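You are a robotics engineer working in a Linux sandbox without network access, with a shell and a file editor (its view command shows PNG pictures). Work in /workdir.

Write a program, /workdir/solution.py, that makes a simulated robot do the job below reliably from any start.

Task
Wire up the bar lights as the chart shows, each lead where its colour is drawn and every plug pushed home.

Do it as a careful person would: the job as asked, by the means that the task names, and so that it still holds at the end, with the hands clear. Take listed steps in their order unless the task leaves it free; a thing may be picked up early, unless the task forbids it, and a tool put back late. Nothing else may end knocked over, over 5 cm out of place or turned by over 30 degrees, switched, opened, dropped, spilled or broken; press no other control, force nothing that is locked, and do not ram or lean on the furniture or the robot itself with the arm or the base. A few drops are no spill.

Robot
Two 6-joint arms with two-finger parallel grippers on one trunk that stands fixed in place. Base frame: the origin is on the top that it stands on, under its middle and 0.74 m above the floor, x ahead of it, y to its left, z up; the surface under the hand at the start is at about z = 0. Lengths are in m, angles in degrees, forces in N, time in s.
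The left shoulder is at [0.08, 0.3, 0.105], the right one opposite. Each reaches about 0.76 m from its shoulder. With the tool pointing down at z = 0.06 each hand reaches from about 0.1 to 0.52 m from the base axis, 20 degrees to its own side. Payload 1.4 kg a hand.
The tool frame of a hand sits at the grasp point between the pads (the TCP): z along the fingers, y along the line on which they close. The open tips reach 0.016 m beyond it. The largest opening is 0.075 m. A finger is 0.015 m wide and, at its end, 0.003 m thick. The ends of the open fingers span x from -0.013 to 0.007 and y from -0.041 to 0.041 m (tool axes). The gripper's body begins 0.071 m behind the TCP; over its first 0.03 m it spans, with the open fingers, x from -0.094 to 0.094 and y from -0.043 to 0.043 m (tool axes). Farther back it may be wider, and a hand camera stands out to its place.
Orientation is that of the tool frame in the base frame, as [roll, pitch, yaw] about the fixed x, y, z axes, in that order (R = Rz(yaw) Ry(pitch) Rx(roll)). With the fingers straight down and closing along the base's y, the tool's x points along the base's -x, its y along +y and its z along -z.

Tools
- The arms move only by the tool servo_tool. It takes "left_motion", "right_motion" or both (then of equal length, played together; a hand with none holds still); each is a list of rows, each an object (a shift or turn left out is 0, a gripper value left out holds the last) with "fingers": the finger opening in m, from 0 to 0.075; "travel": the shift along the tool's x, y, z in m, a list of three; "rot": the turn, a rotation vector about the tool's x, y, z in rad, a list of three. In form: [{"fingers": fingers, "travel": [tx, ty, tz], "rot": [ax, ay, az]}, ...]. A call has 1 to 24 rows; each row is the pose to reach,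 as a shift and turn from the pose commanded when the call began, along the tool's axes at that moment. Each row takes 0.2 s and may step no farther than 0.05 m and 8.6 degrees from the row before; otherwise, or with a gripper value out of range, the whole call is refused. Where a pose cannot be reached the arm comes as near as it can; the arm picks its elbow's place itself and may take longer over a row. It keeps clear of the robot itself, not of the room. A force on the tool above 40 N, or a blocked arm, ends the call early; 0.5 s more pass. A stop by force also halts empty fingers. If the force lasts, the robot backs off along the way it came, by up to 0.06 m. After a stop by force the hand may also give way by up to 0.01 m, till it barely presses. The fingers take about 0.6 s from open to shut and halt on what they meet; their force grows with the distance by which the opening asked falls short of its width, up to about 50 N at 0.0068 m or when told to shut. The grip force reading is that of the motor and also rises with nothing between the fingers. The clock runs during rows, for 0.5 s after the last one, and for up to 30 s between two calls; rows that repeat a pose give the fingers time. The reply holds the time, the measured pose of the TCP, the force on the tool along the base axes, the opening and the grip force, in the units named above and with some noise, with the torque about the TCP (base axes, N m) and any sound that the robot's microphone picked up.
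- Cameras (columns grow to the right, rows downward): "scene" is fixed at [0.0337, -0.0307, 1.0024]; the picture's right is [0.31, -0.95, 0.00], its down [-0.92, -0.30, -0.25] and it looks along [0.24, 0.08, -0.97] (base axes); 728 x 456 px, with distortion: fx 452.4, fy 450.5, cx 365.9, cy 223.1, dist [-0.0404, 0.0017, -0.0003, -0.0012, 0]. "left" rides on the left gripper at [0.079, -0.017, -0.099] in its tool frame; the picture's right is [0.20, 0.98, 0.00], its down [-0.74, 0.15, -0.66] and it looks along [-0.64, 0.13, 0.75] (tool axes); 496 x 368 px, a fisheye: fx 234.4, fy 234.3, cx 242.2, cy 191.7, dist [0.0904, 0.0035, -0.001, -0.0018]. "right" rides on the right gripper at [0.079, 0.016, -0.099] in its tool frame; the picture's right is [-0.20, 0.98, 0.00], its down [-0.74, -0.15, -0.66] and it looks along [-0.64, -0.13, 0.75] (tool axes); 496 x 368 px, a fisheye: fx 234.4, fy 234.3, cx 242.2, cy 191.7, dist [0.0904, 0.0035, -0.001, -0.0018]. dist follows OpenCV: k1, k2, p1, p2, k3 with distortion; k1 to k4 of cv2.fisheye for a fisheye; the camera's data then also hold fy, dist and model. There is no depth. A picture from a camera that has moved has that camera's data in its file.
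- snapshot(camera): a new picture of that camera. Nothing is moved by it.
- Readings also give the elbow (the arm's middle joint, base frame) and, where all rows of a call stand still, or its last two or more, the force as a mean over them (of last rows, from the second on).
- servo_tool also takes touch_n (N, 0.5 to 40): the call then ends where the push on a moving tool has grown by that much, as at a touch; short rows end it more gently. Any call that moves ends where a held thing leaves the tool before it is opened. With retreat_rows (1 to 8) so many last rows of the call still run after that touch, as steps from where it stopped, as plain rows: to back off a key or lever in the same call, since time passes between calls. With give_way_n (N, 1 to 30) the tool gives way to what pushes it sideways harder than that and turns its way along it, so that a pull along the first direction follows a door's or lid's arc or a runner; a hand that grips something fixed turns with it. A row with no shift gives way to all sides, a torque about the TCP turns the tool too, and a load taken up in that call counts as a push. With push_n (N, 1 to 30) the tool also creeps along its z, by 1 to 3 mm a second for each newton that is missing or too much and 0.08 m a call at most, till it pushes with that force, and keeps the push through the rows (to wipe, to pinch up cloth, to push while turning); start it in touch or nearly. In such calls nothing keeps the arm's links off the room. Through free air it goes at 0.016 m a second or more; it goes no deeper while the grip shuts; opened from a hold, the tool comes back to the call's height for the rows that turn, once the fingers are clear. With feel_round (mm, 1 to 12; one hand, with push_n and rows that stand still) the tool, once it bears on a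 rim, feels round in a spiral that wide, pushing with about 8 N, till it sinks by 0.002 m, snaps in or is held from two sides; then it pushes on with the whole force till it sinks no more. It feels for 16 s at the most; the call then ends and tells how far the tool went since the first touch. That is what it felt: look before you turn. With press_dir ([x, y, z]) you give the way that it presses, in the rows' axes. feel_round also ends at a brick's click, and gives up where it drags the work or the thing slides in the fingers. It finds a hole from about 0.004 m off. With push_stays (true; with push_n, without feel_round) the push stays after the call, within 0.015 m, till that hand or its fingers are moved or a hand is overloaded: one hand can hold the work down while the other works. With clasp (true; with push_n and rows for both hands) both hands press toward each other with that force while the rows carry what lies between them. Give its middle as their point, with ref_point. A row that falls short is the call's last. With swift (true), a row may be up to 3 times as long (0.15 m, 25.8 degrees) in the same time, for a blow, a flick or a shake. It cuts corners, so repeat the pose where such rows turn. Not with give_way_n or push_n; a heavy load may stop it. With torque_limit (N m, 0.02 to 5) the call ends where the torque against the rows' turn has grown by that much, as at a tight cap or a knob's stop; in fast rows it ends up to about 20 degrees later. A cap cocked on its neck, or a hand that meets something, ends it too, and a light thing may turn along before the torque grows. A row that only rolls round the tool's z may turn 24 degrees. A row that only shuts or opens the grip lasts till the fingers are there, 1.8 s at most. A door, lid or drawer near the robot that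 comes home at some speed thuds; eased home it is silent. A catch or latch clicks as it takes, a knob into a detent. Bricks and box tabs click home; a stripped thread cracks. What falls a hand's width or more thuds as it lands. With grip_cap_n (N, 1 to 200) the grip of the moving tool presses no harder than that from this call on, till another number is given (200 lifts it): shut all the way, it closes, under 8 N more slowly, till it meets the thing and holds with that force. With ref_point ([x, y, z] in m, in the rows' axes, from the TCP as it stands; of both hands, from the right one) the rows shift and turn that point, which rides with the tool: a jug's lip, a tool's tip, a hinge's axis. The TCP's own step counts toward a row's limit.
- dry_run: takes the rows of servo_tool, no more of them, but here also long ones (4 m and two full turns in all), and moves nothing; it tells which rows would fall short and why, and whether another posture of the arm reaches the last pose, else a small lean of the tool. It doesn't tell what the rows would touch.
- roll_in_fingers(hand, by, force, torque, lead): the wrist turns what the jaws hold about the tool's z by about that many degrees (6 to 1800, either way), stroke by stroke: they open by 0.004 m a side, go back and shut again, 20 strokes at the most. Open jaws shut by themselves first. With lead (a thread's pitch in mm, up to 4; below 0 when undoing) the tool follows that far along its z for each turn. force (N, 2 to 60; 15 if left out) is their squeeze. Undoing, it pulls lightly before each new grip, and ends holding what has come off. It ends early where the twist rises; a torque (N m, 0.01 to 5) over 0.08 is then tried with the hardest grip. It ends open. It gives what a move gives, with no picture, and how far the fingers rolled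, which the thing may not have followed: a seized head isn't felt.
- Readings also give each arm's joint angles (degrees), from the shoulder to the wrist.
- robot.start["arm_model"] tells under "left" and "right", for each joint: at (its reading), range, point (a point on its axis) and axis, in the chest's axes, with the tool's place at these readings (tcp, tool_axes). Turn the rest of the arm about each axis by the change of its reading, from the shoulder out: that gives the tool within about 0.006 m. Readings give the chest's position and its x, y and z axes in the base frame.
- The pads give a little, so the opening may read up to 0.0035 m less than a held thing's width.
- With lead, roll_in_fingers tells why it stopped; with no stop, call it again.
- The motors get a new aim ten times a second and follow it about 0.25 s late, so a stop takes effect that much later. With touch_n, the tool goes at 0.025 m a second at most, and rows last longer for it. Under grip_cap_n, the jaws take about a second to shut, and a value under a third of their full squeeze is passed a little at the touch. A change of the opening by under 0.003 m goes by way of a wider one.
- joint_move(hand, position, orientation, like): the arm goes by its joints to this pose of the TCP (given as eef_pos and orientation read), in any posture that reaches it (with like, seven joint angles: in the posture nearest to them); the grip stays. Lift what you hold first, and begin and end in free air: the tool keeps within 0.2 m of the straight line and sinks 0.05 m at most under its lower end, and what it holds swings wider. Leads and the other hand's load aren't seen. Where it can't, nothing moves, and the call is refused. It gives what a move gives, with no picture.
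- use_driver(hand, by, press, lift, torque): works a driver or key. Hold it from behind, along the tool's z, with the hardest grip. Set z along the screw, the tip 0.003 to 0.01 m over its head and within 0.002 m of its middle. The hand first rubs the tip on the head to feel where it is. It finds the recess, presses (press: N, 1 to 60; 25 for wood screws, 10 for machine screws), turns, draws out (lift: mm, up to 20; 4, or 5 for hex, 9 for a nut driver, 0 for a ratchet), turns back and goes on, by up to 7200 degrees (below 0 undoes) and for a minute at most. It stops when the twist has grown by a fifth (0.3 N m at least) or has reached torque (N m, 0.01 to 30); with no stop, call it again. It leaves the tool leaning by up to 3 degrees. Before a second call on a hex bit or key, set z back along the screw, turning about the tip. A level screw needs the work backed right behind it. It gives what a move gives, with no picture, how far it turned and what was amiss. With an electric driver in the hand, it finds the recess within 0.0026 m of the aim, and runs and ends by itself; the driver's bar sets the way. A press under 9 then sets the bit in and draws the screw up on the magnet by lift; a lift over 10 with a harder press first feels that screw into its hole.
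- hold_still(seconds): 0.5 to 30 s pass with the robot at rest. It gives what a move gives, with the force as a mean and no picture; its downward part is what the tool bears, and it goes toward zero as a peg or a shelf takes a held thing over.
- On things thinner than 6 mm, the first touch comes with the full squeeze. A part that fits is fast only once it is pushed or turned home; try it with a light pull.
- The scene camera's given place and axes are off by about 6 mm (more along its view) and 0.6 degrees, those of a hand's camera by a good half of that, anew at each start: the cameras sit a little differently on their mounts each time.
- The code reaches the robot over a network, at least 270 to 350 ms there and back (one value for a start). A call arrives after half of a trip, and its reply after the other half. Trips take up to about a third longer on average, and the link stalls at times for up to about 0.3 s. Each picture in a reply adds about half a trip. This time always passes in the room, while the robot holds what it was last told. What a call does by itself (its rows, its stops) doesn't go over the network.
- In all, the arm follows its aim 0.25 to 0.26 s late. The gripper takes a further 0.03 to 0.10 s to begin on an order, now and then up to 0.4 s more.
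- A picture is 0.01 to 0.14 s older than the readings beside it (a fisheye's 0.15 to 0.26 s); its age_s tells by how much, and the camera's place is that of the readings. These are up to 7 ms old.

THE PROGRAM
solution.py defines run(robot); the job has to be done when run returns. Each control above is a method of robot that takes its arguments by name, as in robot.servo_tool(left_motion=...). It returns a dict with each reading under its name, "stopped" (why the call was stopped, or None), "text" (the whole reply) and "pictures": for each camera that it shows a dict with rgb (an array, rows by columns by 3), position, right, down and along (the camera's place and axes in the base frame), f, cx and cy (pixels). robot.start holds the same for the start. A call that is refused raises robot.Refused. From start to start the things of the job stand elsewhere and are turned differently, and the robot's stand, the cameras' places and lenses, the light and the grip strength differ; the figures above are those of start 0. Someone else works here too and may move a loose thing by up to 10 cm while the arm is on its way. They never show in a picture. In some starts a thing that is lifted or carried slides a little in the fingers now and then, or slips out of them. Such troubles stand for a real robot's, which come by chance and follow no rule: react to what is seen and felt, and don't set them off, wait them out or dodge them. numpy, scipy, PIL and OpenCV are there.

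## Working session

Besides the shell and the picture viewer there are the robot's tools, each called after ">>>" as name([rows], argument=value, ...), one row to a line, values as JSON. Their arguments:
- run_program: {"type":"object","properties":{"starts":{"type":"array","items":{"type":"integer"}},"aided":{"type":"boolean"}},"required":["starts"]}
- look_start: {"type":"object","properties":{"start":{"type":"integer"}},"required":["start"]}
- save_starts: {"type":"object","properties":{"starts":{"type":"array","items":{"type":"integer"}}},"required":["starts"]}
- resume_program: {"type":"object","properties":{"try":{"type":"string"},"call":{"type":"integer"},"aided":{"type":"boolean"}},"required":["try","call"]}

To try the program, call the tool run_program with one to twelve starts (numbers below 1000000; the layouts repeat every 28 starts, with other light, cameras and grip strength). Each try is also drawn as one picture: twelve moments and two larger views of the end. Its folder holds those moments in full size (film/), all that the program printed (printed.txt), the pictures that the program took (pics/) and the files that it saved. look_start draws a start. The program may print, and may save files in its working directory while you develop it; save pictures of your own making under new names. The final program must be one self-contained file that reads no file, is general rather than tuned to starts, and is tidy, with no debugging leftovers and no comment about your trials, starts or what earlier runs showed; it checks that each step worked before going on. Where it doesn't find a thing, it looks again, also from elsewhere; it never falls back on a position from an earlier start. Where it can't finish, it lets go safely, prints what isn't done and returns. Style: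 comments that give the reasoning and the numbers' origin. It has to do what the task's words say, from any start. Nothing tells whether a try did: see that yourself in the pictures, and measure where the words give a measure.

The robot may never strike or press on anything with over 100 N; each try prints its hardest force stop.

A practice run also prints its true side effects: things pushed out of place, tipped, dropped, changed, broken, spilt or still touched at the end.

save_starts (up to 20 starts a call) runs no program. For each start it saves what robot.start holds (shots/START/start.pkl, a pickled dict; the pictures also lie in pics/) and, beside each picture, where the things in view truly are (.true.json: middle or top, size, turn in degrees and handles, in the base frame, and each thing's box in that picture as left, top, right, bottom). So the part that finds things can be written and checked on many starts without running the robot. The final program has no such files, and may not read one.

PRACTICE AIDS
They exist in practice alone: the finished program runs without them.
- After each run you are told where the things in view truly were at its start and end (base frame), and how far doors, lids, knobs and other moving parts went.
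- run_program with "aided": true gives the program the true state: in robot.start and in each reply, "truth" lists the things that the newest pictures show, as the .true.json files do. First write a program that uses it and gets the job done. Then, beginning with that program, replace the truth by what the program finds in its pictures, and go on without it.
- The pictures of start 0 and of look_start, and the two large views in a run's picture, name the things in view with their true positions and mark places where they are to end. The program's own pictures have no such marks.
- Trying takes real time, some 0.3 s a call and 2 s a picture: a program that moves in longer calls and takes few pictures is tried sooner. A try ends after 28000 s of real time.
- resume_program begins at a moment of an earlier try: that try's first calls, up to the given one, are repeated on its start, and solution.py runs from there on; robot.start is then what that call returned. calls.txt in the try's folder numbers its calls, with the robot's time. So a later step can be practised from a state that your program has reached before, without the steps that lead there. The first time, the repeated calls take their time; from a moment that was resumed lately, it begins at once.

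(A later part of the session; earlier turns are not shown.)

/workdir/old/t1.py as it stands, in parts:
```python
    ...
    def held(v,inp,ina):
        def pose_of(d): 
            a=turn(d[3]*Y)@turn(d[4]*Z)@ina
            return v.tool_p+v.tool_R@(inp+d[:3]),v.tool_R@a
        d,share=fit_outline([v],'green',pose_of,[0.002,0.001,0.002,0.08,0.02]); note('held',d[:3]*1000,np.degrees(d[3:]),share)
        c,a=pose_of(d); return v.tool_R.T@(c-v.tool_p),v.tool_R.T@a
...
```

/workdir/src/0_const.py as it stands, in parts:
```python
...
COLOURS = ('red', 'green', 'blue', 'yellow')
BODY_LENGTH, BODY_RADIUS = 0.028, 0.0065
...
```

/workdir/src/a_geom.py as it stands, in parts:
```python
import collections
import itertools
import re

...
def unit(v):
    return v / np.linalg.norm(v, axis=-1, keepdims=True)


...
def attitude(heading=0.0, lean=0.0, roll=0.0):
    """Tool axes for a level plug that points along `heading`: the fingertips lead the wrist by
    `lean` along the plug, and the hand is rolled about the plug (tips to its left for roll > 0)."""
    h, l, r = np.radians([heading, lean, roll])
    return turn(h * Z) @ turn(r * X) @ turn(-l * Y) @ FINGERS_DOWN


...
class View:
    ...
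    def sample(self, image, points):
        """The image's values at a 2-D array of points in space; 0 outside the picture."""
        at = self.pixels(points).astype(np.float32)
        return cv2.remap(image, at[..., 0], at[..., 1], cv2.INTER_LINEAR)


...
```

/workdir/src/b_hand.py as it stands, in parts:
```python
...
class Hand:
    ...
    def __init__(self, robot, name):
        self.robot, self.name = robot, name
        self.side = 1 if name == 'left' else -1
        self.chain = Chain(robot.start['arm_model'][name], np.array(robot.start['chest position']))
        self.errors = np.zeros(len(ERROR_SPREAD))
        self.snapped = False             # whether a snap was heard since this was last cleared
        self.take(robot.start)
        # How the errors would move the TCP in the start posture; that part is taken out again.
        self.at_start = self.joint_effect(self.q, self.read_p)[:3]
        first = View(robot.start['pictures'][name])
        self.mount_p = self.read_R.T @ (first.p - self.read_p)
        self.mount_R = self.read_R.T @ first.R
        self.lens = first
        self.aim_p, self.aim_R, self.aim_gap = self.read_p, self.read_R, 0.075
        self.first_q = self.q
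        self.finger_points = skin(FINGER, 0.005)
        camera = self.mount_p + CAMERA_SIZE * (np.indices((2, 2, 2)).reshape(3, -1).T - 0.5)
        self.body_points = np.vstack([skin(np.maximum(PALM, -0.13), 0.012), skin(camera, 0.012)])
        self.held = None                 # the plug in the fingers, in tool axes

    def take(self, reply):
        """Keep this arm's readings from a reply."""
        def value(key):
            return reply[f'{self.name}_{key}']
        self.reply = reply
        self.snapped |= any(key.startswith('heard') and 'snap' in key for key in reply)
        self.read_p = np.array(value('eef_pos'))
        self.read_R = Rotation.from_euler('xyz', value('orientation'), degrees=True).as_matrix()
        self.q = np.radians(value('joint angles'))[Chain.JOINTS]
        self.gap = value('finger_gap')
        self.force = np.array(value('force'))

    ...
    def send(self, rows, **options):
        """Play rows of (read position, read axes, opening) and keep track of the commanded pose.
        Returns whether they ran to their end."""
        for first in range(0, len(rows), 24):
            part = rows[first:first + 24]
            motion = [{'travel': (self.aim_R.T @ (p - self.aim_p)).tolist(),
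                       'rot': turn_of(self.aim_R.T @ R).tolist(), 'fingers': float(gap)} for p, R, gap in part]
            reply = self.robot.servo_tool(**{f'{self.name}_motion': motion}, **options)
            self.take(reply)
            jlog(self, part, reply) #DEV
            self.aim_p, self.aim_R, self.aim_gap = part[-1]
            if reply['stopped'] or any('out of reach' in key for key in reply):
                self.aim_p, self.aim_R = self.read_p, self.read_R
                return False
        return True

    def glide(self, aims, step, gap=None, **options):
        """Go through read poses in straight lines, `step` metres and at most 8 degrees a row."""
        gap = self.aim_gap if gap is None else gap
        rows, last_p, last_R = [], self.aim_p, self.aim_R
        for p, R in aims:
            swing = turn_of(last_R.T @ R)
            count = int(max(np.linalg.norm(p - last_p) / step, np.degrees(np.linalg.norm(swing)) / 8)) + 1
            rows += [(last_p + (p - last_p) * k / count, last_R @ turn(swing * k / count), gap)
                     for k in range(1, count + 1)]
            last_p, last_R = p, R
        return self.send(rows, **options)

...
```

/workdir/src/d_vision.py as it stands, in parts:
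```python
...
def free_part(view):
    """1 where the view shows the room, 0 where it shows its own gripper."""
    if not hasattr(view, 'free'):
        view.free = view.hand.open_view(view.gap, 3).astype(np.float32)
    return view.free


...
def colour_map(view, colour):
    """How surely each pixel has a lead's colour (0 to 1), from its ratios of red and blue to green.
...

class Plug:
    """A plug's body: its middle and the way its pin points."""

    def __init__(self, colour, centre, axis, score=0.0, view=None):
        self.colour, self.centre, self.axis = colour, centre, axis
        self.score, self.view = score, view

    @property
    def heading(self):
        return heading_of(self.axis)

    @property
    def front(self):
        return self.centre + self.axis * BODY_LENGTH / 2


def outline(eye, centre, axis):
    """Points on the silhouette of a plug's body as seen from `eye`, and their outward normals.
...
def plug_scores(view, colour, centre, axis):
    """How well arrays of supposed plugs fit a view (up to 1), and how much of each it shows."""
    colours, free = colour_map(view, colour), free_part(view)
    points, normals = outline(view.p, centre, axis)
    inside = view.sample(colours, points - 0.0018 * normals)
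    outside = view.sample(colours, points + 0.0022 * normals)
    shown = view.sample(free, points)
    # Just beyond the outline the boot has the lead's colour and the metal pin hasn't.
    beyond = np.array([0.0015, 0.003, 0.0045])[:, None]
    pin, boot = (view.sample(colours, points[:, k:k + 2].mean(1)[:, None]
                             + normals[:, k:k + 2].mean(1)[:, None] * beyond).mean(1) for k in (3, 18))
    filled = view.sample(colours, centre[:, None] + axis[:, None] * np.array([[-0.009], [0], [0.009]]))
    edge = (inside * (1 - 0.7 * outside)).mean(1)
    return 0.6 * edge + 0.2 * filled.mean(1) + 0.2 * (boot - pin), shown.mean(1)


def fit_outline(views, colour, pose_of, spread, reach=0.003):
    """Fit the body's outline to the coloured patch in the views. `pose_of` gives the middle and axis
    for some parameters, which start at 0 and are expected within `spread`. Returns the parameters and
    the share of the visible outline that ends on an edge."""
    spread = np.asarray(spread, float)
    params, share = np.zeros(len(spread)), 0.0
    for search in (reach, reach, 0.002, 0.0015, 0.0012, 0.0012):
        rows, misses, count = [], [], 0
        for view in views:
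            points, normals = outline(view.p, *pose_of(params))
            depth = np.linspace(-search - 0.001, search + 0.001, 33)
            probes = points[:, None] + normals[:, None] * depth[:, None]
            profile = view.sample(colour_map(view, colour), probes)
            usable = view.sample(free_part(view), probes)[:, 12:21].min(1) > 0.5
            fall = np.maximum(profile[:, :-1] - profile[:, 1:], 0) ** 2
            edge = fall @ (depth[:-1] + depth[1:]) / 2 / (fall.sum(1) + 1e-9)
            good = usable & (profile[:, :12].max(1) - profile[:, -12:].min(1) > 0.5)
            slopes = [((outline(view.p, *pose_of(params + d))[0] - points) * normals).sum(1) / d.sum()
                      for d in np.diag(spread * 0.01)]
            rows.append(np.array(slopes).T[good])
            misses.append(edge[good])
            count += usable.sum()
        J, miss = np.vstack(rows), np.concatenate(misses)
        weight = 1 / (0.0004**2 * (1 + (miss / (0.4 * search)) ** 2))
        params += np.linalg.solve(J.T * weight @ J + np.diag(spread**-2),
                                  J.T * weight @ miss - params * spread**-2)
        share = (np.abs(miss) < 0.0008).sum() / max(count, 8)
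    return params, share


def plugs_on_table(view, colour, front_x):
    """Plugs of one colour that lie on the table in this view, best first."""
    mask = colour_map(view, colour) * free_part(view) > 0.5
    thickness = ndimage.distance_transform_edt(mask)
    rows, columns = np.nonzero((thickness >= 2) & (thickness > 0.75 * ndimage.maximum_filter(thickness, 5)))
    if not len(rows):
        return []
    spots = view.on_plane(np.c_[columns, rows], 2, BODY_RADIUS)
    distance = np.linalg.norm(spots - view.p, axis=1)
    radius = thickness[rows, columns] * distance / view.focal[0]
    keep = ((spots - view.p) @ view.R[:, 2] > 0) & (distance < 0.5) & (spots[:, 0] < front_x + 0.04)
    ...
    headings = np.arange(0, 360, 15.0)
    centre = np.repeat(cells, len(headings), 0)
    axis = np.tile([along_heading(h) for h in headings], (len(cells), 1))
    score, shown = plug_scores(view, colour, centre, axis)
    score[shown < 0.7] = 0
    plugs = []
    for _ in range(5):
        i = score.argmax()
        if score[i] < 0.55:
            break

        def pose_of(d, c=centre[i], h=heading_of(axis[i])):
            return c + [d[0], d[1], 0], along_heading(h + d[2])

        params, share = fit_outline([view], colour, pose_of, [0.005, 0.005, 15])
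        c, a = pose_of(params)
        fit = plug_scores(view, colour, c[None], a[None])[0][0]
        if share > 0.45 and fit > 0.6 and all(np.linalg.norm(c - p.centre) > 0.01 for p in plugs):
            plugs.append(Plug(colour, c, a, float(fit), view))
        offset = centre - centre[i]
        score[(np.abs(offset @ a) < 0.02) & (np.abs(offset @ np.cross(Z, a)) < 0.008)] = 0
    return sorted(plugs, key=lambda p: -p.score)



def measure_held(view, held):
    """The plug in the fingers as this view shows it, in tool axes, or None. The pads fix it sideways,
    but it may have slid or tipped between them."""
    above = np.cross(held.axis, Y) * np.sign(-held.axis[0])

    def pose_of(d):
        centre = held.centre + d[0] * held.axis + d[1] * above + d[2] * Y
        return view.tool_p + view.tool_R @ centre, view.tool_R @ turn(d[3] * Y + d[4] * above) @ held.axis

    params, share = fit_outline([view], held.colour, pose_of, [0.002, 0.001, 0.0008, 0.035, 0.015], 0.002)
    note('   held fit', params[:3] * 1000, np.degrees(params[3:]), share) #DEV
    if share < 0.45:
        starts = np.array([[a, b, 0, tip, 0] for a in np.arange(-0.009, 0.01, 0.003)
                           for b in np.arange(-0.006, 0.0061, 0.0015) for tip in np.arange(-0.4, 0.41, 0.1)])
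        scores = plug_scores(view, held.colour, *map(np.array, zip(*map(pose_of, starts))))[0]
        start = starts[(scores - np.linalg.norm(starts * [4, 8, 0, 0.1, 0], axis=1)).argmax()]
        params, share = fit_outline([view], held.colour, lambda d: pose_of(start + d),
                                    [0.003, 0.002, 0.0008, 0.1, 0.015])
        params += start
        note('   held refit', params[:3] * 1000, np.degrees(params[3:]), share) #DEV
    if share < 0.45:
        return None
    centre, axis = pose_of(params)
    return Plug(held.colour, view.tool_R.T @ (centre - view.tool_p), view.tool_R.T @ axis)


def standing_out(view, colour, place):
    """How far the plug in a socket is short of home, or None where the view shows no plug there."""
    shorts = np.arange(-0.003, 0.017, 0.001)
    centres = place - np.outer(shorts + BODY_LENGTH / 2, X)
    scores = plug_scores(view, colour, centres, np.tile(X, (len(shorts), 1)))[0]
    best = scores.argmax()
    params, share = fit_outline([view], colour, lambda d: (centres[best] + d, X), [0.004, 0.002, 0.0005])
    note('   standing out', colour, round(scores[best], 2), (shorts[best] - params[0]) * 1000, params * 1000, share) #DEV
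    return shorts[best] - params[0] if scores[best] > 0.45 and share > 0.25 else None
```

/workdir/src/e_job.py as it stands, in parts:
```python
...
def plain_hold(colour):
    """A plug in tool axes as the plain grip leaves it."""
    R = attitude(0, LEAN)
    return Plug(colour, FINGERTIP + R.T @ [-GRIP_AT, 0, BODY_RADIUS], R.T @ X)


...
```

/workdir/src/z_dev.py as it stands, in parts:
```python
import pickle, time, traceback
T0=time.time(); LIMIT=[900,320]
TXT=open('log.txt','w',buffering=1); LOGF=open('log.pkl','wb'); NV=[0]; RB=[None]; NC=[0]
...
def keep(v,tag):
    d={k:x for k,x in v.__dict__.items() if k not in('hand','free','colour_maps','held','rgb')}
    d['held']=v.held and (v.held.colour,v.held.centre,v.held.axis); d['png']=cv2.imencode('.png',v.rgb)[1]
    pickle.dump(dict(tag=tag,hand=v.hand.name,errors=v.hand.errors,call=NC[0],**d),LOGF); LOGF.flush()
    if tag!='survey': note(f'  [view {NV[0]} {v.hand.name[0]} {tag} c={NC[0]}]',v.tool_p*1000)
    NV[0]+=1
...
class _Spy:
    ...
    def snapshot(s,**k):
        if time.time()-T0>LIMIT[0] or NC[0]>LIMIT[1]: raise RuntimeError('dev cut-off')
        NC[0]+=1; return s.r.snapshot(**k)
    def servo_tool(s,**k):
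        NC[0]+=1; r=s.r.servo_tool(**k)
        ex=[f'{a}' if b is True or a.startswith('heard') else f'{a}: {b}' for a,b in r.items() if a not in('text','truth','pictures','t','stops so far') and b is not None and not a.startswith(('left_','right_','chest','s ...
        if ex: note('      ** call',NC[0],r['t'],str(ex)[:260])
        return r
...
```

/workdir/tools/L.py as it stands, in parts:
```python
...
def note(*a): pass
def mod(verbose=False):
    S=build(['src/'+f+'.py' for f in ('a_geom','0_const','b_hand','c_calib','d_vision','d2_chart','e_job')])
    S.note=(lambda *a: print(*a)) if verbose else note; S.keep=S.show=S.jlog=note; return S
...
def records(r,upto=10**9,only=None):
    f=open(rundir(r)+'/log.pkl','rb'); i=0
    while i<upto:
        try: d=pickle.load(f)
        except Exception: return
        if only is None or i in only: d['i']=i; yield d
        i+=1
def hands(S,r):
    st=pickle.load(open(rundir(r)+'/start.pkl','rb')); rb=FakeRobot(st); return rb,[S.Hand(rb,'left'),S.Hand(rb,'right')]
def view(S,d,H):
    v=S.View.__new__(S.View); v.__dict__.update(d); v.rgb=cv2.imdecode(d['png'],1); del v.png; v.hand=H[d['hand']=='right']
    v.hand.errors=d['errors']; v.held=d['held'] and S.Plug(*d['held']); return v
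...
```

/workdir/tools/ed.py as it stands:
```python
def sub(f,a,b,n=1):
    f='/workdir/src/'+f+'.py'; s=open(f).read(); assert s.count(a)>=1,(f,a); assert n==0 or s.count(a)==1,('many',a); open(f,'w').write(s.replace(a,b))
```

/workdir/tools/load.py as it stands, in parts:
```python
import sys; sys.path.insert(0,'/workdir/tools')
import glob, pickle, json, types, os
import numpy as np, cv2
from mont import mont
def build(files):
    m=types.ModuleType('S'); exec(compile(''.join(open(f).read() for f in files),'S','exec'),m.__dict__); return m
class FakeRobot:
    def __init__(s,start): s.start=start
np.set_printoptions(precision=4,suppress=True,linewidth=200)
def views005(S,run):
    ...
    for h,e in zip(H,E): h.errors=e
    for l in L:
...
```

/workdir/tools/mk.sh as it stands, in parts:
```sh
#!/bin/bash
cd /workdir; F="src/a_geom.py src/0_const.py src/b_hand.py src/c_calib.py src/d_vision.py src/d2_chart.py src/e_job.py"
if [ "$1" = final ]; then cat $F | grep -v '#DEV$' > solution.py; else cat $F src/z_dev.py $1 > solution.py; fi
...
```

```bash
cd /workdir && cp -r src old/src_013 && PYTHONPATH=tools python3 - <<'E'
from ed import sub
import re
# ---- hand
sub('b_hand',"self.snapped |= any(key.startswith('heard') and 'snap' in key for key in reply)","self.snapped |= 'snap' in str(reply.get('heard'))")
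sub('b_hand',"        self.first_q = self.q\n","        self.aim_known = False           # the soft arm rests a little off its commanded pose\n        self.first_q = self.q\n")
sub('b_hand',"                self.aim_p, self.aim_R = self.read_p, self.read_R\n                return False","                self.aim_p, self.aim_R, self.aim_known = self.read_p, self.read_R, False\n                return False")
sub('b_hand','''    def glide(self''','''    def reset_aim(self):
        """Rows count from the commanded pose, which no reading gives. So at the start and after a
        stop, the arm is commanded outright to where it stands."""
        pose = self.read_p, self.read_R
        with contextlib.suppress(self.robot.Refused):
            self.take(self.robot.joint_move(
                hand=self.name, position=self.reply[f'{self.name}_eef_pos'],
                orientation=self.reply[f'{self.name}_orientation'], like=self.reply[f'{self.name}_joint angles']))
            self.aim_p, self.aim_R, self.aim_known = *pose, True

    def glide(self''')
sub('b_hand','''        gap = self.aim_gap if gap is None else gap
        goal = self.reach''','''        if not self.aim_known:
            self.reset_aim()
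        gap = self.aim_gap if gap is None else gap
        goal = self.reach''')
sub('b_hand',"        self.held = None                 # the plug in the fingers, in tool axes\n","        self.held = None                 # the plug in the fingers, in tool axes\n        self.held_gap = 0.0              # the opening at which it was gripped\n")
sub('a_geom',"import itertools\n","import contextlib\nimport itertools\n")
sub('z_dev',"    def servo_tool(s,**k):","    def joint_move(s,**k):\n        NC[0]+=1; note('      ** resync',k['hand']); return s.r.joint_move(**k)\n    def servo_tool(s,**k):")
sub('z_dev',"f'{a}' if b is True or a.startswith('heard') else","f'{a}' if b is True else")
sub('z_dev',"NC[0]+=1; return s.r.snapshot(**k)","NC[0]+=1; r=s.r.snapshot(**k); TRUTH[0]=[(t['name'],t['centre']) for t in r.get('truth') or [] if 'plug' in t['name']]; return r")
sub('z_dev',"call=NC[0],**d)","call=NC[0],truth=TRUTH[0],**d)")
sub('z_dev',"T0=time.time();","TRUTH=[None]; T0=time.time();")
# ---- vision
s=open('src/d_vision.py').read()
a=s.index('\n\ndef measure_held'); b=s.index('def standing_out')
s=s[:a]+'''
def measure_held(view, held):
    """The plug in the fingers as this view shows it, in tool axes, or None. The pads fix it sideways,
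    but it may have slid or tipped between them. The camera sees it almost from behind: the top of
    its front rim shows between the fingers, and the lower half of its rear rim beside the cable."""
    centre, axis = view.tool_p + view.tool_R @ held.centre, view.tool_R @ held.axis
    above = np.cross(axis, view.tool_R[:, 1])
    points, normals = outline(view.p, centre, axis)
    rises = np.arange(-0.006, 0.0061, 0.0001)
    found = []
    for rim, count in ((slice(2, 6), 3), (slice(15, 23), 3)):
        def colour_at(*offsets):
            return np.mean([view.sample(colour_map(view, held.colour), points[rim] + offset * normals[rim]
                                        + rises[:, None, None] * above) for offset in offsets], axis=0)

        edges = colour_at(-0.0004, -0.001, -0.002) - colour_at(0.0004, 0.001, 0.002)
        # The cable hides part of the rim, so the clearest points count most.
        strength = 0.7 * np.sort(edges)[:, -count:].mean(1) + 0.3 * edges.mean(1)
        note('   rim', rises[strength.argmax()] * 1000, strength.max()) #DEV
        if strength.max() < 0.5:
            return None
        weight = np.maximum(strength - 0.9 * strength.max(), 0)
        found.append(rises @ weight / weight.sum())
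    # A plug that is farther forward looks higher. One end lay on the table when it was gripped, so
    # the first 2 mm of such a shift are more likely than a rise of both ends.
    sight = unit(centre - view.p)
    slope = -(sight @ above) / (sight @ axis)
    forward = np.clip(0.6 * min(found) / slope, -0.002, 0.002)
    front, rear = np.array(found) - slope * forward
    return Plug(held.colour, held.centre + view.tool_R.T @ (forward * axis + (front + rear) / 2 * above),
                view.tool_R.T @ unit(BODY_LENGTH * axis + (front - rear) * above))


'''+s[b:]
open('src/d_vision.py','w').write(s)
sub('d_vision','''class Plug:''','''def body_map(view, colour):
    """The colour map with the cuts mended that other leads' cables make where they cross in front."""
    maps = view.__dict__.setdefault('body_maps', {})
    if colour not in maps:
        own = colour_map(view, colour)
        others = np.max([colour_map(view, other) for other in COLOURS if other != colour], axis=0)
        closed = cv2.morphologyEx(own, cv2.MORPH_CLOSE, np.ones((19, 19), np.uint8))
        maps[colour] = np.maximum(own, np.minimum(closed, cv2.dilate(others, np.ones((3, 3), np.uint8))))
    return maps[colour]


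class Plug:''')
sub('d_vision',"colours, free = colour_map(view, colour), free_part(view)","colours, free = body_map(view, colour), free_part(view)")
sub('d_vision',"profile = view.sample(colour_map(view, colour), probes)","profile = view.sample(body_map(view, colour), probes)")
sub('d_vision',"mask = colour_map(view, colour) * free_part(view) > 0.5","mask = body_map(view, colour) * free_part(view) > 0.5")
sub('d_vision','''        fit = plug_scores(view, colour, c[None], a[None])[0][0]
        if share > 0.45 and fit > 0.6 and all(np.linalg.norm(c - p.centre) > 0.01 for p in plugs):
            plugs.append(Plug(colour, c, a, float(fit), view))
''','''        fits = plug_scores(view, colour, np.array([c, c]), np.array([a, -a]))[0]
        if share > 0.45 and fits.max() > 0.6 and all(np.linalg.norm(c - p.centre) > 0.01 for p in plugs):
            plugs.append(Plug(colour, c, a if fits[0] > fits[1] else -a, float(fits.max()), view))
''')
sub('d_vision',"score[i] < 0.55","score[i] < 0.5")
sub('z_dev',"'colour_maps','held'","'colour_maps','body_maps','lead_maps','held'")
E
cat > /tmp/d.py <<'E'
import sys; sys.path.insert(0,'/workdir/tools')
from L import *
S=mod(); N=[]; S.note=lambda *a:N.append(a[1:])
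for r in ('013_start0','013_start14'):
  rb,H=hands(S,r)
  for d in records(r):
    v=view(S,d,H)
    if r=='013_start0' and v.i in {59,60,81,87,88}: print(v.i,[((p.centre*1000).round(),round(p.heading),round(p.score,2)) for p in S.plugs_on_table(v,'red',0.45)])
    if v.held and v.held.axis[0]<-0.6 and abs(v.held.centre[0]-S.plain_hold('red').centre[0])<0.01:
        N.clear(); p0=S.plain_hold(v.held.colour); h=S.measure_held(v,p0)
        print(r[4:],v.i,v.held.colour,np.round(N,2).tolist(),h and ((h.centre-p0.centre)@S.attitude(0,35).T*1000).round(1),h and round(np.degrees(np.arctan2(h.axis[2],-h.axis[0])),1))
E
python3 /tmp/d.py
```

```text
start0 20 yellow [[1.7, 0.67], [0.2, 0.71]] [ 0.3 -0.   0.8] 32.2
start0 21 yellow [[1.3, 0.69], [0.0, 0.72]] [ 0.1 -0.   0.7] 32.4
start0 22 yellow [[1.9, 0.68], [0.1, 0.67]] [ 0.  -0.   0.9] 31.3
start0 33 yellow [[-3.3, 0.78], [3.9, 0.26]] None None
start0 34 yellow [[-2.7, 0.76], [3.4, 0.24]] None None
start0 35 yellow [[-3.5, 0.81], [-2.6, 0.72]] [-2.   0.  -2.4] 36.6
start0 46 yellow [[4.8, 0.4]] None None
start0 47 yellow [[2.7, 0.49]] None None
start0 48 yellow [[0.4, 0.63], [1.0, 0.75]] [0.8 0.  0.4] 35.9
start0 49 yellow [[-0.3, 0.66], [0.7, 0.7]] [-0.3  0.   0.4] 36.7
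start0 50 yellow [[0.5, 0.18]] None None
start0 55 yellow [[4.2, 0.43]] None None
start0 56 yellow [[2.4, 0.56], [6.0, 0.35]] None None
start0 57 yellow [[0.5, 0.68], [1.7, 0.77]] [ 0.9 -0.   0.7] 37.0
59 []
60 []
start0 75 red [[1.0, 0.62], [1.4, 0.86]] [ 1.6 -0.   0.6] 35.9
start0 76 red [[0.9, 0.57], [1.8, 0.82]] [1.4 0.  0.7] 36.6
start0 77 red [[0.8, 0.58], [2.0, 0.86]] [ 1.3 -0.   0.8] 37.0
81 [(array([384.,  64.,   6.]), 141, 0.85), (array([494., 130.,   6.]), 8, 0.81)]
87 [(array([336.,  96.,   6.]), 53, 0.84), (array([446.,  93.,   6.]), 2, 0.76)]
88 [(array([338.,  98.,   6.]), 54, 0.89)]
start0 91 green [[-0.5, 0.79], [0.7, 0.79]] [-0.9  0.   0.3] 37.2
start0 92 green [[-0.7, 0.73], [0.7, 0.77]] [-1.1  0.   0.4] 37.5
start0 96 green [[-0.2, 0.78], [1.2, 0.78]] [-0.3  0.   0.7] 37.9
start14 20 yellow [[1.5, 0.88], [1.4, 0.76]] [ 2.  -0.   0.6] 34.7
start14 33 red [[-0.6, 0.67], [3.3, 0.82]] [-1.   0.   1.7] 43.0
start14 34 red [[-0.8, 0.79], [3.2, 0.8]] [-1.5 -0.   1.7] 43.4
start14 35 red [[-0.7, 0.75], [3.4, 0.8]] [-1.4 -0.   1.8] 43.6
start14 36 red [[-0.7, 0.82], [3.2, 0.8]] [-1.4  0.   1.8] 43.4
start14 37 red [[-0.9, 0.79], [3.3, 0.81]] [-1.7 -0.   1.7] 43.6
start14 38 red [[-0.8, 0.75], [3.4, 0.81]] [-1.5  0.   1.9] 43.9
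start14 39 red [[-0.9, 0.78], [3.3, 0.81]] [-1.8  0.   1.8] 44.1
start14 40 red [[-0.3, 0.87], [4.1, 0.86]] [-0.5  0.   2.1] 44.2
start14 44 red [[-0.9, 0.62], [0.3, 0.78]] [-1.6 -0.   0.3] 37.5
start14 45 red [[-0.9, 0.67], [0.3, 0.78]] [-1.6  0.   0.3] 37.5
start14 46 red [[-1.0, 0.63], [0.3, 0.78]] [-1.7 -0.   0.3] 37.6
start14 54 yellow [[-5.0, 0.86], [-4.3, 0.84]] [-2.   0.  -4.1] 36.5
start14 55 yellow [[-4.5, 0.83], [-4.5, 0.79]] [-2.   0.  -3.8] 34.7
start14 56 yellow [[-3.5, 0.83], [-4.8, 0.77]] [-2.  -0.  -3.6] 32.3
start14 57 yellow [[-3.7, 0.9], [-5.0, 0.69]] [-2.  -0.  -3.8] 32.3
start14 58 yellow [[-3.5, 0.85], [-5.5, 0.77]] [-2.   0.  -3.9] 31.2
start14 59 yellow [[-2.5, 0.75], [-4.5, 0.73]] [-2.   0.  -3.1] 30.8
start14 63 yellow [[-1.5, 0.83], [0.0, 0.76]] [-2.  -0.  -0.2] 38.0
start14 64 yellow [[-2.0, 0.88], [-0.4, 0.76]] [-2.   0.  -0.5] 38.5
start14 65 yellow [[-0.6, 0.71], [-0.1, 0.75]] [-1.9  0.   0. ] 36.9
start14 66 yellow [[-1.2, 0.64], [0.7, 0.73]] [-2.  -0.   0.4] 39.2
start14 67 yellow [[2.0, 0.68], [-6.0, 0.55]] [-2.  -0.  -1.3] 19.5
start14 71 yellow [[-1.0, 0.85], [3.3, 0.77]] [-1.7  0.   1.7] 43.5
start14 72 yellow [[-0.6, 0.87], [3.2, 0.76]] [-1.  -0.   1.6] 42.6
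start14 73 yellow [[-0.5, 0.8], [3.2, 0.76]] [-1.  -0.   1.6] 42.6
start14 74 yellow [[-1.3, 0.77], [3.2, 0.75]] [-2.   0.   1.6] 44.0
start14 75 yellow [[-1.2, 0.71], [2.8, 0.78]] [-2.   0.   1.5] 42.9
start14 76 yellow [[-1.1, 0.82], [3.9, 0.69]] [-1.9 -0.   2. ] 44.9
```

```bash
cd /workdir; ls; wc -l src/*; cat tools/mk.sh; nproc; df -h . | tail -1
```

```text
__pycache__
old
pics
runs
shots
solution.py
src
start0
tools
v
   25 src/0_const.py
  146 src/a_geom.py
  233 src/b_hand.py
  132 src/c_calib.py
   28 src/d2_chart.py
  280 src/d_vision.py
  619 src/e_job.py
   15 src/t_res.py
   36 src/z_dev.py
 1514 total
#!/bin/bash
cd /workdir; F="src/a_geom.py src/0_const.py src/b_hand.py src/c_calib.py src/d_vision.py src/d2_chart.py src/e_job.py"
if [ "$1" = final ]; then cat $F | grep -v '#DEV$' > solution.py; else cat $F src/z_dev.py $1 > solution.py; fi
python3 -m py_compile solution.py && (python3 -m pyflakes solution.py 2>/dev/null | grep -v "redefinition" | head)
2
/dev/vda        252G  2.2G   80G   3% /
```

```bash
cd /workdir; cat src/0_const.py src/a_geom.py src/b_hand.py
```

```text
# ------------------------------------------------------------------ sizes

# The gripper in tool axes: the robot's data sheet, filled in from its own cameras' pictures.
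# FINGER is the finger on the +y side, shut; FINGERTIP is the tips' corner on the camera's side.
FINGER = np.array([[0.007, 0, 0.016], [-0.008, 0, 0.016], [0.007, 0.003, 0.016], [-0.008, 0.003, 0.016],
                   [0.003, 0, -0.069], [0.003, 0.026, -0.052], [0.003, 0.02, -0.069],
                   [-0.063, 0, -0.042], [-0.063, 0, -0.069]])
FINGERTIP = np.array([0.0062, 0.0, 0.016])
PALM = np.array([[x, y, z] for x in (0.002, -0.09) for y in (-0.048, 0.048) for z in (-0.069, -0.25)])
CAMERA_SIZE = 0.04

# The leads and devices, as measured in the hand cameras' pictures.
COLOURS = ('red', 'green', 'blue', 'yellow')
BODY_LENGTH, BODY_RADIUS = 0.028, 0.0065
PIN_LENGTH = {'red': 0.010, 'green': 0.014, 'blue': 0.010, 'yellow': 0.010}    # green is a jack
ABOVE_SOCKET = 0.031                     # from the sockets up to the devices' tops
# For each device: its first and last socket, how far its box reaches to the left and right of
# them, and how far its dome or bulb stands above its top.
DEVICES = ((0, 0, 0.12, 0.042, 0.0), (1, 1, 0.03, 0.03, 0.02), (2, 5, 0.031, 0.031, 0.0),
           (6, 6, 0.042, 0.042, 0.02), (7, 7, 0.042, 0.12, 0.02))

# A finger's far edge slants by 43 degrees. It stays about 7 mm off the device when the hand leans
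# by LEAN and the fingertips' corner is at GRIP_AT from the middle of the plug's body.
LEAN, GRIP_AT = 35.0, -0.010
import collections
import contextlib
import itertools
import re

import cv2
import numpy as np
from scipy import ndimage
from scipy.spatial.transform import Rotation

# ------------------------------------------------------------------ geometry

X, Y, Z = np.eye(3)
FINGERS_DOWN = np.diag([-1.0, 1.0, -1.0])


def unit(v):
    return v / np.linalg.norm(v, axis=-1, keepdims=True)


def turn(vector):
    """Rotation matrix of a rotation vector."""
    return cv2.Rodrigues(np.asarray(vector, float))[0]


def turn_of(matrix):
    return Rotation.from_matrix(matrix).as_rotvec()


def nearest_rotation(matrix):
    u, _, v = np.linalg.svd(matrix)
    return u @ v


def wrap(degrees):
    return (degrees + 180.0) % 360.0 - 180.0


def heading_of(v):
    return float(np.degrees(np.arctan2(v[1], v[0])))


def along_heading(degrees):
    return np.array([np.cos(np.radians(degrees)), np.sin(np.radians(degrees)), 0.0])


def attitude(heading=0.0, lean=0.0, roll=0.0):
    """Tool axes for a level plug that points along `heading`: the fingertips lead the wrist by
    `lean` along the plug, and the hand is rolled about the plug (tips to its left for roll > 0)."""
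    h, l, r = np.radians([heading, lean, roll])
    return turn(h * Z) @ turn(r * X) @ turn(-l * Y) @ FINGERS_DOWN


def skin(corners, spacing):
    """Points about `spacing` apart on the lines between a solid's corners."""
    points = np.concatenate([np.linspace(a, b, int(np.linalg.norm(a - b) / spacing) + 2)
                             for i, a in enumerate(corners) for b in corners[:i]])
    return points[np.unique(np.round(points / spacing), axis=0, return_index=True)[1]]


def clearance(points, boxes):
    """How near points come to upright boxes, each given as (low corner, high corner); below 0 inside."""
    return min(np.maximum(low - points, points - high).max(-1).min() for low, high in boxes)


class View:
    """One picture, with the camera's lens model and its best known pose."""

    def __init__(self, picture):
        self.rgb = picture['rgb']
        self.focal = np.array([picture['f'], picture.get('fy', picture['f'])])
        self.centre = np.array([picture['cx'], picture['cy']])
        self.dist = np.asarray(picture['dist'], float)
        self.fisheye = picture['model'] == 'fisheye'
        self.p = np.asarray(picture['position'], float)
        self.R = nearest_rotation(np.array([picture[k] for k in ('right', 'down', 'along')]).T)

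    def pixels(self, points):
        x, y, z = np.moveaxis((np.asarray(points) - self.p) @ self.R, -1, 0)
        k = self.dist
        if self.fisheye:
            r = np.hypot(x, y) + 1e-12
            t = np.minimum(np.arctan2(r, z), 1.5)
            gain = t * (1 + t**2 * (k[0] + t**2 * (k[1] + t**2 * (k[2] + t**2 * k[3])))) / r
            u, v = gain * x, gain * y
        else:
            a, b = x / np.maximum(z, 1e-3), y / np.maximum(z, 1e-3)
            r2 = np.minimum(a * a + b * b, 4.0)
            gain = 1 + r2 * (k[0] + r2 * (k[1] + r2 * k[4]))
            u = a * gain + 2 * k[2] * a * b + k[3] * (r2 + 2 * a * a)
            v = b * gain + 2 * k[3] * a * b + k[2] * (r2 + 2 * b * b)
        return np.stack([u, v], -1) * self.focal + self.centre

    def bearings(self, pixels):
        """Unit directions of pixels in the camera's own axes."""
        flat = ((np.asarray(pixels, float) - self.centre) / self.focal).reshape(-1, 1, 2)
        undistort = cv2.fisheye.undistortPoints if self.fisheye else cv2.undistortPoints
        flat = undistort(flat, np.eye(3), self.dist).reshape(-1, 2)
        return unit(np.c_[flat, np.ones(len(flat))])

    def on_plane(self, pixels, axis, value):
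        """Where the pixels' rays meet the plane on which coordinate `axis` equals `value`."""
        rays = self.bearings(pixels) @ self.R.T
        return self.p + rays * ((value - self.p[axis]) / rays[:, axis])[:, None]

    def sample(self, image, points):
        """The image's values at a 2-D array of points in space; 0 outside the picture."""
        at = self.pixels(points).astype(np.float32)
        return cv2.remap(image, at[..., 0], at[..., 1], cv2.INTER_LINEAR)


class Chain:
    """Forward and inverse kinematics of one arm, from robot.start['arm_model']."""

    JOINTS = [0, 1, 3, 4, 5, 6]          # the model's third entry is no joint on these arms

    def __init__(self, model, chest):
        self.rest = np.radians(model['at'])[self.JOINTS]
        self.low, self.high = np.radians(model['range'])[self.JOINTS].T
        self.points = np.array(model['point'])[self.JOINTS] + chest
        self.axes = unit(np.array(model['axis'])[self.JOINTS])
        self.tcp = np.array(model['tcp']) + chest
        self.tool = nearest_rotation(np.array(model['tool_axes']).T)

    def forward(self, q):
        """TCP, tool axes, and every joint's axis and point."""
        R, t = np.eye(3), np.zeros(3)
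        axes, points = np.empty((6, 3)), np.empty((6, 3))
        for i in range(6):
            axes[i], points[i] = R @ self.axes[i], R @ self.points[i] + t
            R = R @ turn(self.axes[i] * (q[i] - self.rest[i]))
            t = points[i] - R @ self.points[i]
        return R @ self.tcp + t, R @ self.tool, axes, points

    def inverse(self, p, R, q):
        """Joint angles near q for a pose, and what they miss it by (m, with 1 rad as 0.2 m)."""
        for _ in range(30):
            at, axes_at, axes, points = self.forward(q)
            miss = np.r_[p - at, 0.2 * cv2.Rodrigues(R @ axes_at.T)[0].ravel()]
            if np.linalg.norm(miss) < 5e-5:
                break
            J = np.vstack([np.cross(axes, at - points).T, 0.2 * axes.T])
            step = J.T @ np.linalg.solve(J @ J.T + 1e-4 * np.eye(6), miss)
            q = np.clip(q + step * min(1.0, 0.4 / np.abs(step).max()), self.low, self.high)
        return q, float(np.linalg.norm(miss))


# ------------------------------------------------------------------ the hands

# What is calibrated for each arm, with the spread expected of it: six joint offsets (the readings
# are said to be 2 to 6 degrees off), the camera's shift and turn on its mount (about 3 mm, more
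# along its view, and 0.3 degrees), how far three joints sag (rad for each m of lever), and the
# TCP's error in the start posture ("some millimetres").
ERROR_SPREAD = np.array([0.04] * 6 + [0.004] * 3 + [0.006] * 3 + [0.02] * 3 + [0.006] * 3)

# The joints' springs in N m a radian, from the torques that the readings give for a joint's lag.
STIFFNESS = np.array([80.0, 80.0, 80.0, 10.0, 10.0, 10.0])


class Hand:
    """One arm. Poses are true poses in the base frame unless they are named `read`."""

    def __init__(self, robot, name):
        self.robot, self.name = robot, name
        self.side = 1 if name == 'left' else -1
        self.chain = Chain(robot.start['arm_model'][name], np.array(robot.start['chest position']))
        self.errors = np.zeros(len(ERROR_SPREAD))
        self.snapped = False             # whether a snap was heard since this was last cleared
        self.take(robot.start)
        # How the errors would move the TCP in the start posture; that part is taken out again.
        self.at_start = self.joint_effect(self.q, self.read_p)[:3]
        first = View(robot.start['pictures'][name])
        self.mount_p = self.read_R.T @ (first.p - self.read_p)
        self.mount_R = self.read_R.T @ first.R
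        self.lens = first
        self.aim_p, self.aim_R, self.aim_gap = self.read_p, self.read_R, 0.075
        self.aim_known = False           # the soft arm rests a little off its commanded pose
        self.first_q = self.q
        self.finger_points = skin(FINGER, 0.005)
        camera = self.mount_p + CAMERA_SIZE * (np.indices((2, 2, 2)).reshape(3, -1).T - 0.5)
        self.body_points = np.vstack([skin(np.maximum(PALM, -0.13), 0.012), skin(camera, 0.012)])
        self.held = None                 # the plug in the fingers, in tool axes
        self.held_gap = 0.0              # the opening at which it was gripped

    def take(self, reply):
        """Keep this arm's readings from a reply."""
        def value(key):
            return reply[f'{self.name}_{key}']
        self.reply = reply
        self.snapped |= 'snap' in str(reply.get('heard'))
        self.read_p = np.array(value('eef_pos'))
        self.read_R = Rotation.from_euler('xyz', value('orientation'), degrees=True).as_matrix()
        self.q = np.radians(value('joint angles'))[Chain.JOINTS]
        self.gap = value('finger_gap')
        self.force = np.array(value('force'))

    def levers(self, q):
        """Levers of the hand's weight about shoulder, elbow and wrist."""
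        _, _, axes, points = self.chain.forward(q)
        return np.cross(points[5] - points[1:4], -Z) @ axes[1]

    def offsets(self, q):
        return self.errors[:6] + np.r_[0, self.errors[12:15] * self.levers(q), 0, 0]

    def joint_effect(self, q, point):
        """How the joint offsets and sags shift and turn something that rides with the tool."""
        _, _, axes, points = self.chain.forward(q + self.offsets(q))
        joints = np.vstack([np.cross(axes, point - points).T, axes.T])
        return np.hstack([joints, np.zeros((6, 6)), joints[:, 1:4] * self.levers(q), np.zeros((6, 3))])

    def correction(self, q):
        """The rigid motion (R, t) that takes a read pose at these joint angles to the true one."""
        read_p, read_R, _, _ = self.chain.forward(q)
        p, R, _, _ = self.chain.forward(q + self.offsets(q))
        R = R @ read_R.T
        return R, p - R @ read_p + self.errors[15:] - self.at_start @ self.errors

    @property
    def pose(self):
        R, t = self.correction(self.q)
        return R @ self.read_p + t, R @ self.read_R

    def place(self, view):
        """Give a view its calibrated pose. Returns how that pose (shift, turn) depends on the errors."""
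        R, t = self.correction(view.q)
        view.tool_R = R @ view.read_R @ self.mount_R.T
        nominal = R @ view.read_p + t
        view.tool_p = nominal - view.tool_R @ self.mount_p
        view.p = nominal + view.tool_R @ self.errors[6:9]
        view.R = view.tool_R @ turn(self.errors[9:12]) @ self.mount_R
        effect = self.joint_effect(view.q, view.p)
        effect[:3] -= self.at_start
        effect[:, 6:12] = np.kron(np.eye(2), view.tool_R)
        effect[:3, 15:] = np.eye(3)
        return effect

    def look(self):
        view = View(self.robot.snapshot(camera=self.name)['pictures'][self.name])
        return self.adopt(view)

    def adopt(self, view):
        view.hand, view.q, view.gap, view.held = self, self.q, self.gap, self.held
        view.read_p, view.read_R = view.p, view.R
        self.place(view)
        return view

    def mounted_lens(self):
        """This hand's camera with its calibrated pose in the tool's axes."""
        self.lens.p = self.mount_p + self.errors[6:9]
        self.lens.R = turn(self.errors[9:12]) @ self.mount_R
        return self.lens

    def open_view(self, gap, margin=10):
        """The part of this hand's pictures that its own gripper and the lens's rim leave free."""
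        lens = self.mounted_lens()
        blocked = np.zeros(lens.rgb.shape[:2], np.uint8)
        solids = [FINGER * [1, s, 1] + [0, s * gap / 2, 0] for s in (1, -1)] + [PALM]
        for solid in solids:
            edges = (solid[:, None, None] + (solid[None, :, None] - solid[:, None, None])
                     * np.linspace(0, 1, 6)[:, None]).reshape(-1, 3)
            cv2.fillConvexPoly(blocked, cv2.convexHull(lens.pixels(edges).round().astype(np.int32)), 1)
        rows, columns = np.indices(blocked.shape)
        blocked[np.hypot(columns - lens.centre[0], rows - lens.centre[1]) > 270] = 1
        return ndimage.distance_transform_edt(blocked == 0) > margin

    def points(self, gap, with_plug=True):
        """Points on the gripper, its camera and a plug that it holds, in tool axes."""
        parts = [(self.finger_points + gap / 2 * Y) * [1, side, 1] for side in (1, -1)]
        if self.held and with_plug:
            parts.append(self.held.centre + np.outer([0, 0.012, 0.024], self.held.axis))
        return np.vstack(parts + [self.body_points])

    def to_read(self, p, R, q):
        """The read pose at which the tool truly is at (p, R), its joint angles, and the miss."""
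        for _ in range(2):
            turn_by, shift = self.correction(q)
            read_p, read_R = turn_by.T @ (p - shift), turn_by.T @ R
            q, miss = self.chain.inverse(read_p, read_R, q)
            if miss > 0.03:
                break
        return read_p, read_R, q, miss

    def reach(self, p, R, spare=3.0, bend=25.0):
        """Joint angles for a true pose, `spare` degrees inside their limits and with the elbow
        still bent by `bend` degrees; or None."""
        if np.linalg.norm(p - self.chain.points[1]) > 0.76:
            return None
        guess, bearing = self.first_q.copy(), heading_of(p - self.chain.points[0])
        guess[0], guess[5] = np.radians([-bearing, wrap(heading_of(np.cross(R[:, 1], Z)) - bearing)])
        _, _, q, miss = self.to_read(p, R, np.clip(guess, self.chain.low, self.chain.high))
        room = np.degrees(np.minimum(q - self.chain.low, self.chain.high - q))
        return q if miss < 0.001 and room.min() > spare and room[2] > bend else None

    def send(self, rows, **options):
        """Play rows of (read position, read axes, opening) and keep track of the commanded pose.
        Returns whether they ran to their end."""
        for first in range(0, len(rows), 24):
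            part = rows[first:first + 24]
            motion = [{'travel': (self.aim_R.T @ (p - self.aim_p)).tolist(),
                       'rot': turn_of(self.aim_R.T @ R).tolist(), 'fingers': float(gap)} for p, R, gap in part]
            reply = self.robot.servo_tool(**{f'{self.name}_motion': motion}, **options)
            self.take(reply)
            jlog(self, part, reply) #DEV
            self.aim_p, self.aim_R, self.aim_gap = part[-1]
            if reply['stopped'] or any('out of reach' in key for key in reply):
                self.aim_p, self.aim_R, self.aim_known = self.read_p, self.read_R, False
                return False
        return True

    def reset_aim(self):
        """Rows count from the commanded pose, which no reading gives. So at the start and after a
        stop, the arm is commanded outright to where it stands."""
        pose = self.read_p, self.read_R
        with contextlib.suppress(self.robot.Refused):
            self.take(self.robot.joint_move(
                hand=self.name, position=self.reply[f'{self.name}_eef_pos'],
                orientation=self.reply[f'{self.name}_orientation'], like=self.reply[f'{self.name}_joint angles']))
            self.aim_p, self.aim_R, self.aim_known = *pose, True

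    def glide(self, aims, step, gap=None, **options):
        """Go through read poses in straight lines, `step` metres and at most 8 degrees a row."""
        gap = self.aim_gap if gap is None else gap
        rows, last_p, last_R = [], self.aim_p, self.aim_R
        for p, R in aims:
            swing = turn_of(last_R.T @ R)
            count = int(max(np.linalg.norm(p - last_p) / step, np.degrees(np.linalg.norm(swing)) / 8)) + 1
            rows += [(last_p + (p - last_p) * k / count, last_R @ turn(swing * k / count), gap)
                     for k in range(1, count + 1)]
            last_p, last_R = p, R
        return self.send(rows, **options)

    def move(self, *poses, step=0.02, gap=None, **options):
        """Go through true poses in straight lines."""
        return self.glide([self.to_read(p, R, self.q)[:2] for p, R in poses], step, gap, **options)

    def press(self, stages, point, step=0.02):
        """Go through stages of (true position, axes, force), pressing with that force at `point`.
        Led there by position alone, the soft wrist would tip by about a degree for each newton and
        cock a plug in its socket; so each joint is aimed as far beyond its place as its spring needs."""
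        aims = []
        for p, R, force in stages:
            q = self.to_read(p, R, self.q)[2]
            _, _, axes, pivots = self.chain.forward(q)
            q = q + np.cross(axes, point - pivots) @ force / STIFFNESS
            aims.append(self.chain.forward(np.clip(q, self.chain.low, self.chain.high))[:2])
        return self.glide(aims, step)

    def travel(self, p, R, boxes, gap=None):
        """Go to a true pose in free air by the joints, arching over `boxes` where needed."""
        if not self.aim_known:
            self.reset_aim()
        gap = self.aim_gap if gap is None else gap
        goal = self.reach(p, R, 0.0, 0.0)
        if goal is None:
            goal = self.to_read(p, R, self.q)[2]
        points, share = self.points(max(gap, self.gap)), np.linspace(0, 1, 25)[:, None]
        options = []
        for arch in np.radians([0, 4, 8, 13, 20]):               # made by raising the shoulder
            path = self.q + (goal - self.q) * share - arch * np.sin(np.pi * share) ** 0.7 * np.eye(6)[1]
            room = []
            for q in path:
                (at, axes), (turn_by, shift) = self.chain.forward(q)[:2], self.correction(q)
                room.append(clearance((at + points @ axes.T) @ turn_by.T + shift, boxes))
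            options.append((min(room), path))
            if min(room) >= min(0.015, room[0] - 0.002, room[-1] - 0.002):
                break
        # Rows as long as allowed; a little over half of that with a lead trailing behind.
        step, aims = 0.028 if self.held else 0.045, [(self.aim_p, self.aim_R)]
        path = max(options, key=lambda option: option[0])[1]
        fine = [self.chain.forward(a + (b - a) * k)[:2] for a, b in zip(path, path[1:])
                for k in np.arange(1, 6) / 5]
        for pose, ahead in zip(fine, fine[1:]):
            if (np.linalg.norm(ahead[0] - aims[-1][0]) > step
                    or np.degrees(np.linalg.norm(turn_of(aims[-1][1].T @ ahead[1]))) > 8):
                aims.append(pose)
        return self.glide(aims[1:] + fine[-1:], step, gap)

    def fingers(self, gap, **options):
        return self.send([(self.aim_p, self.aim_R, gap)], **options)
```

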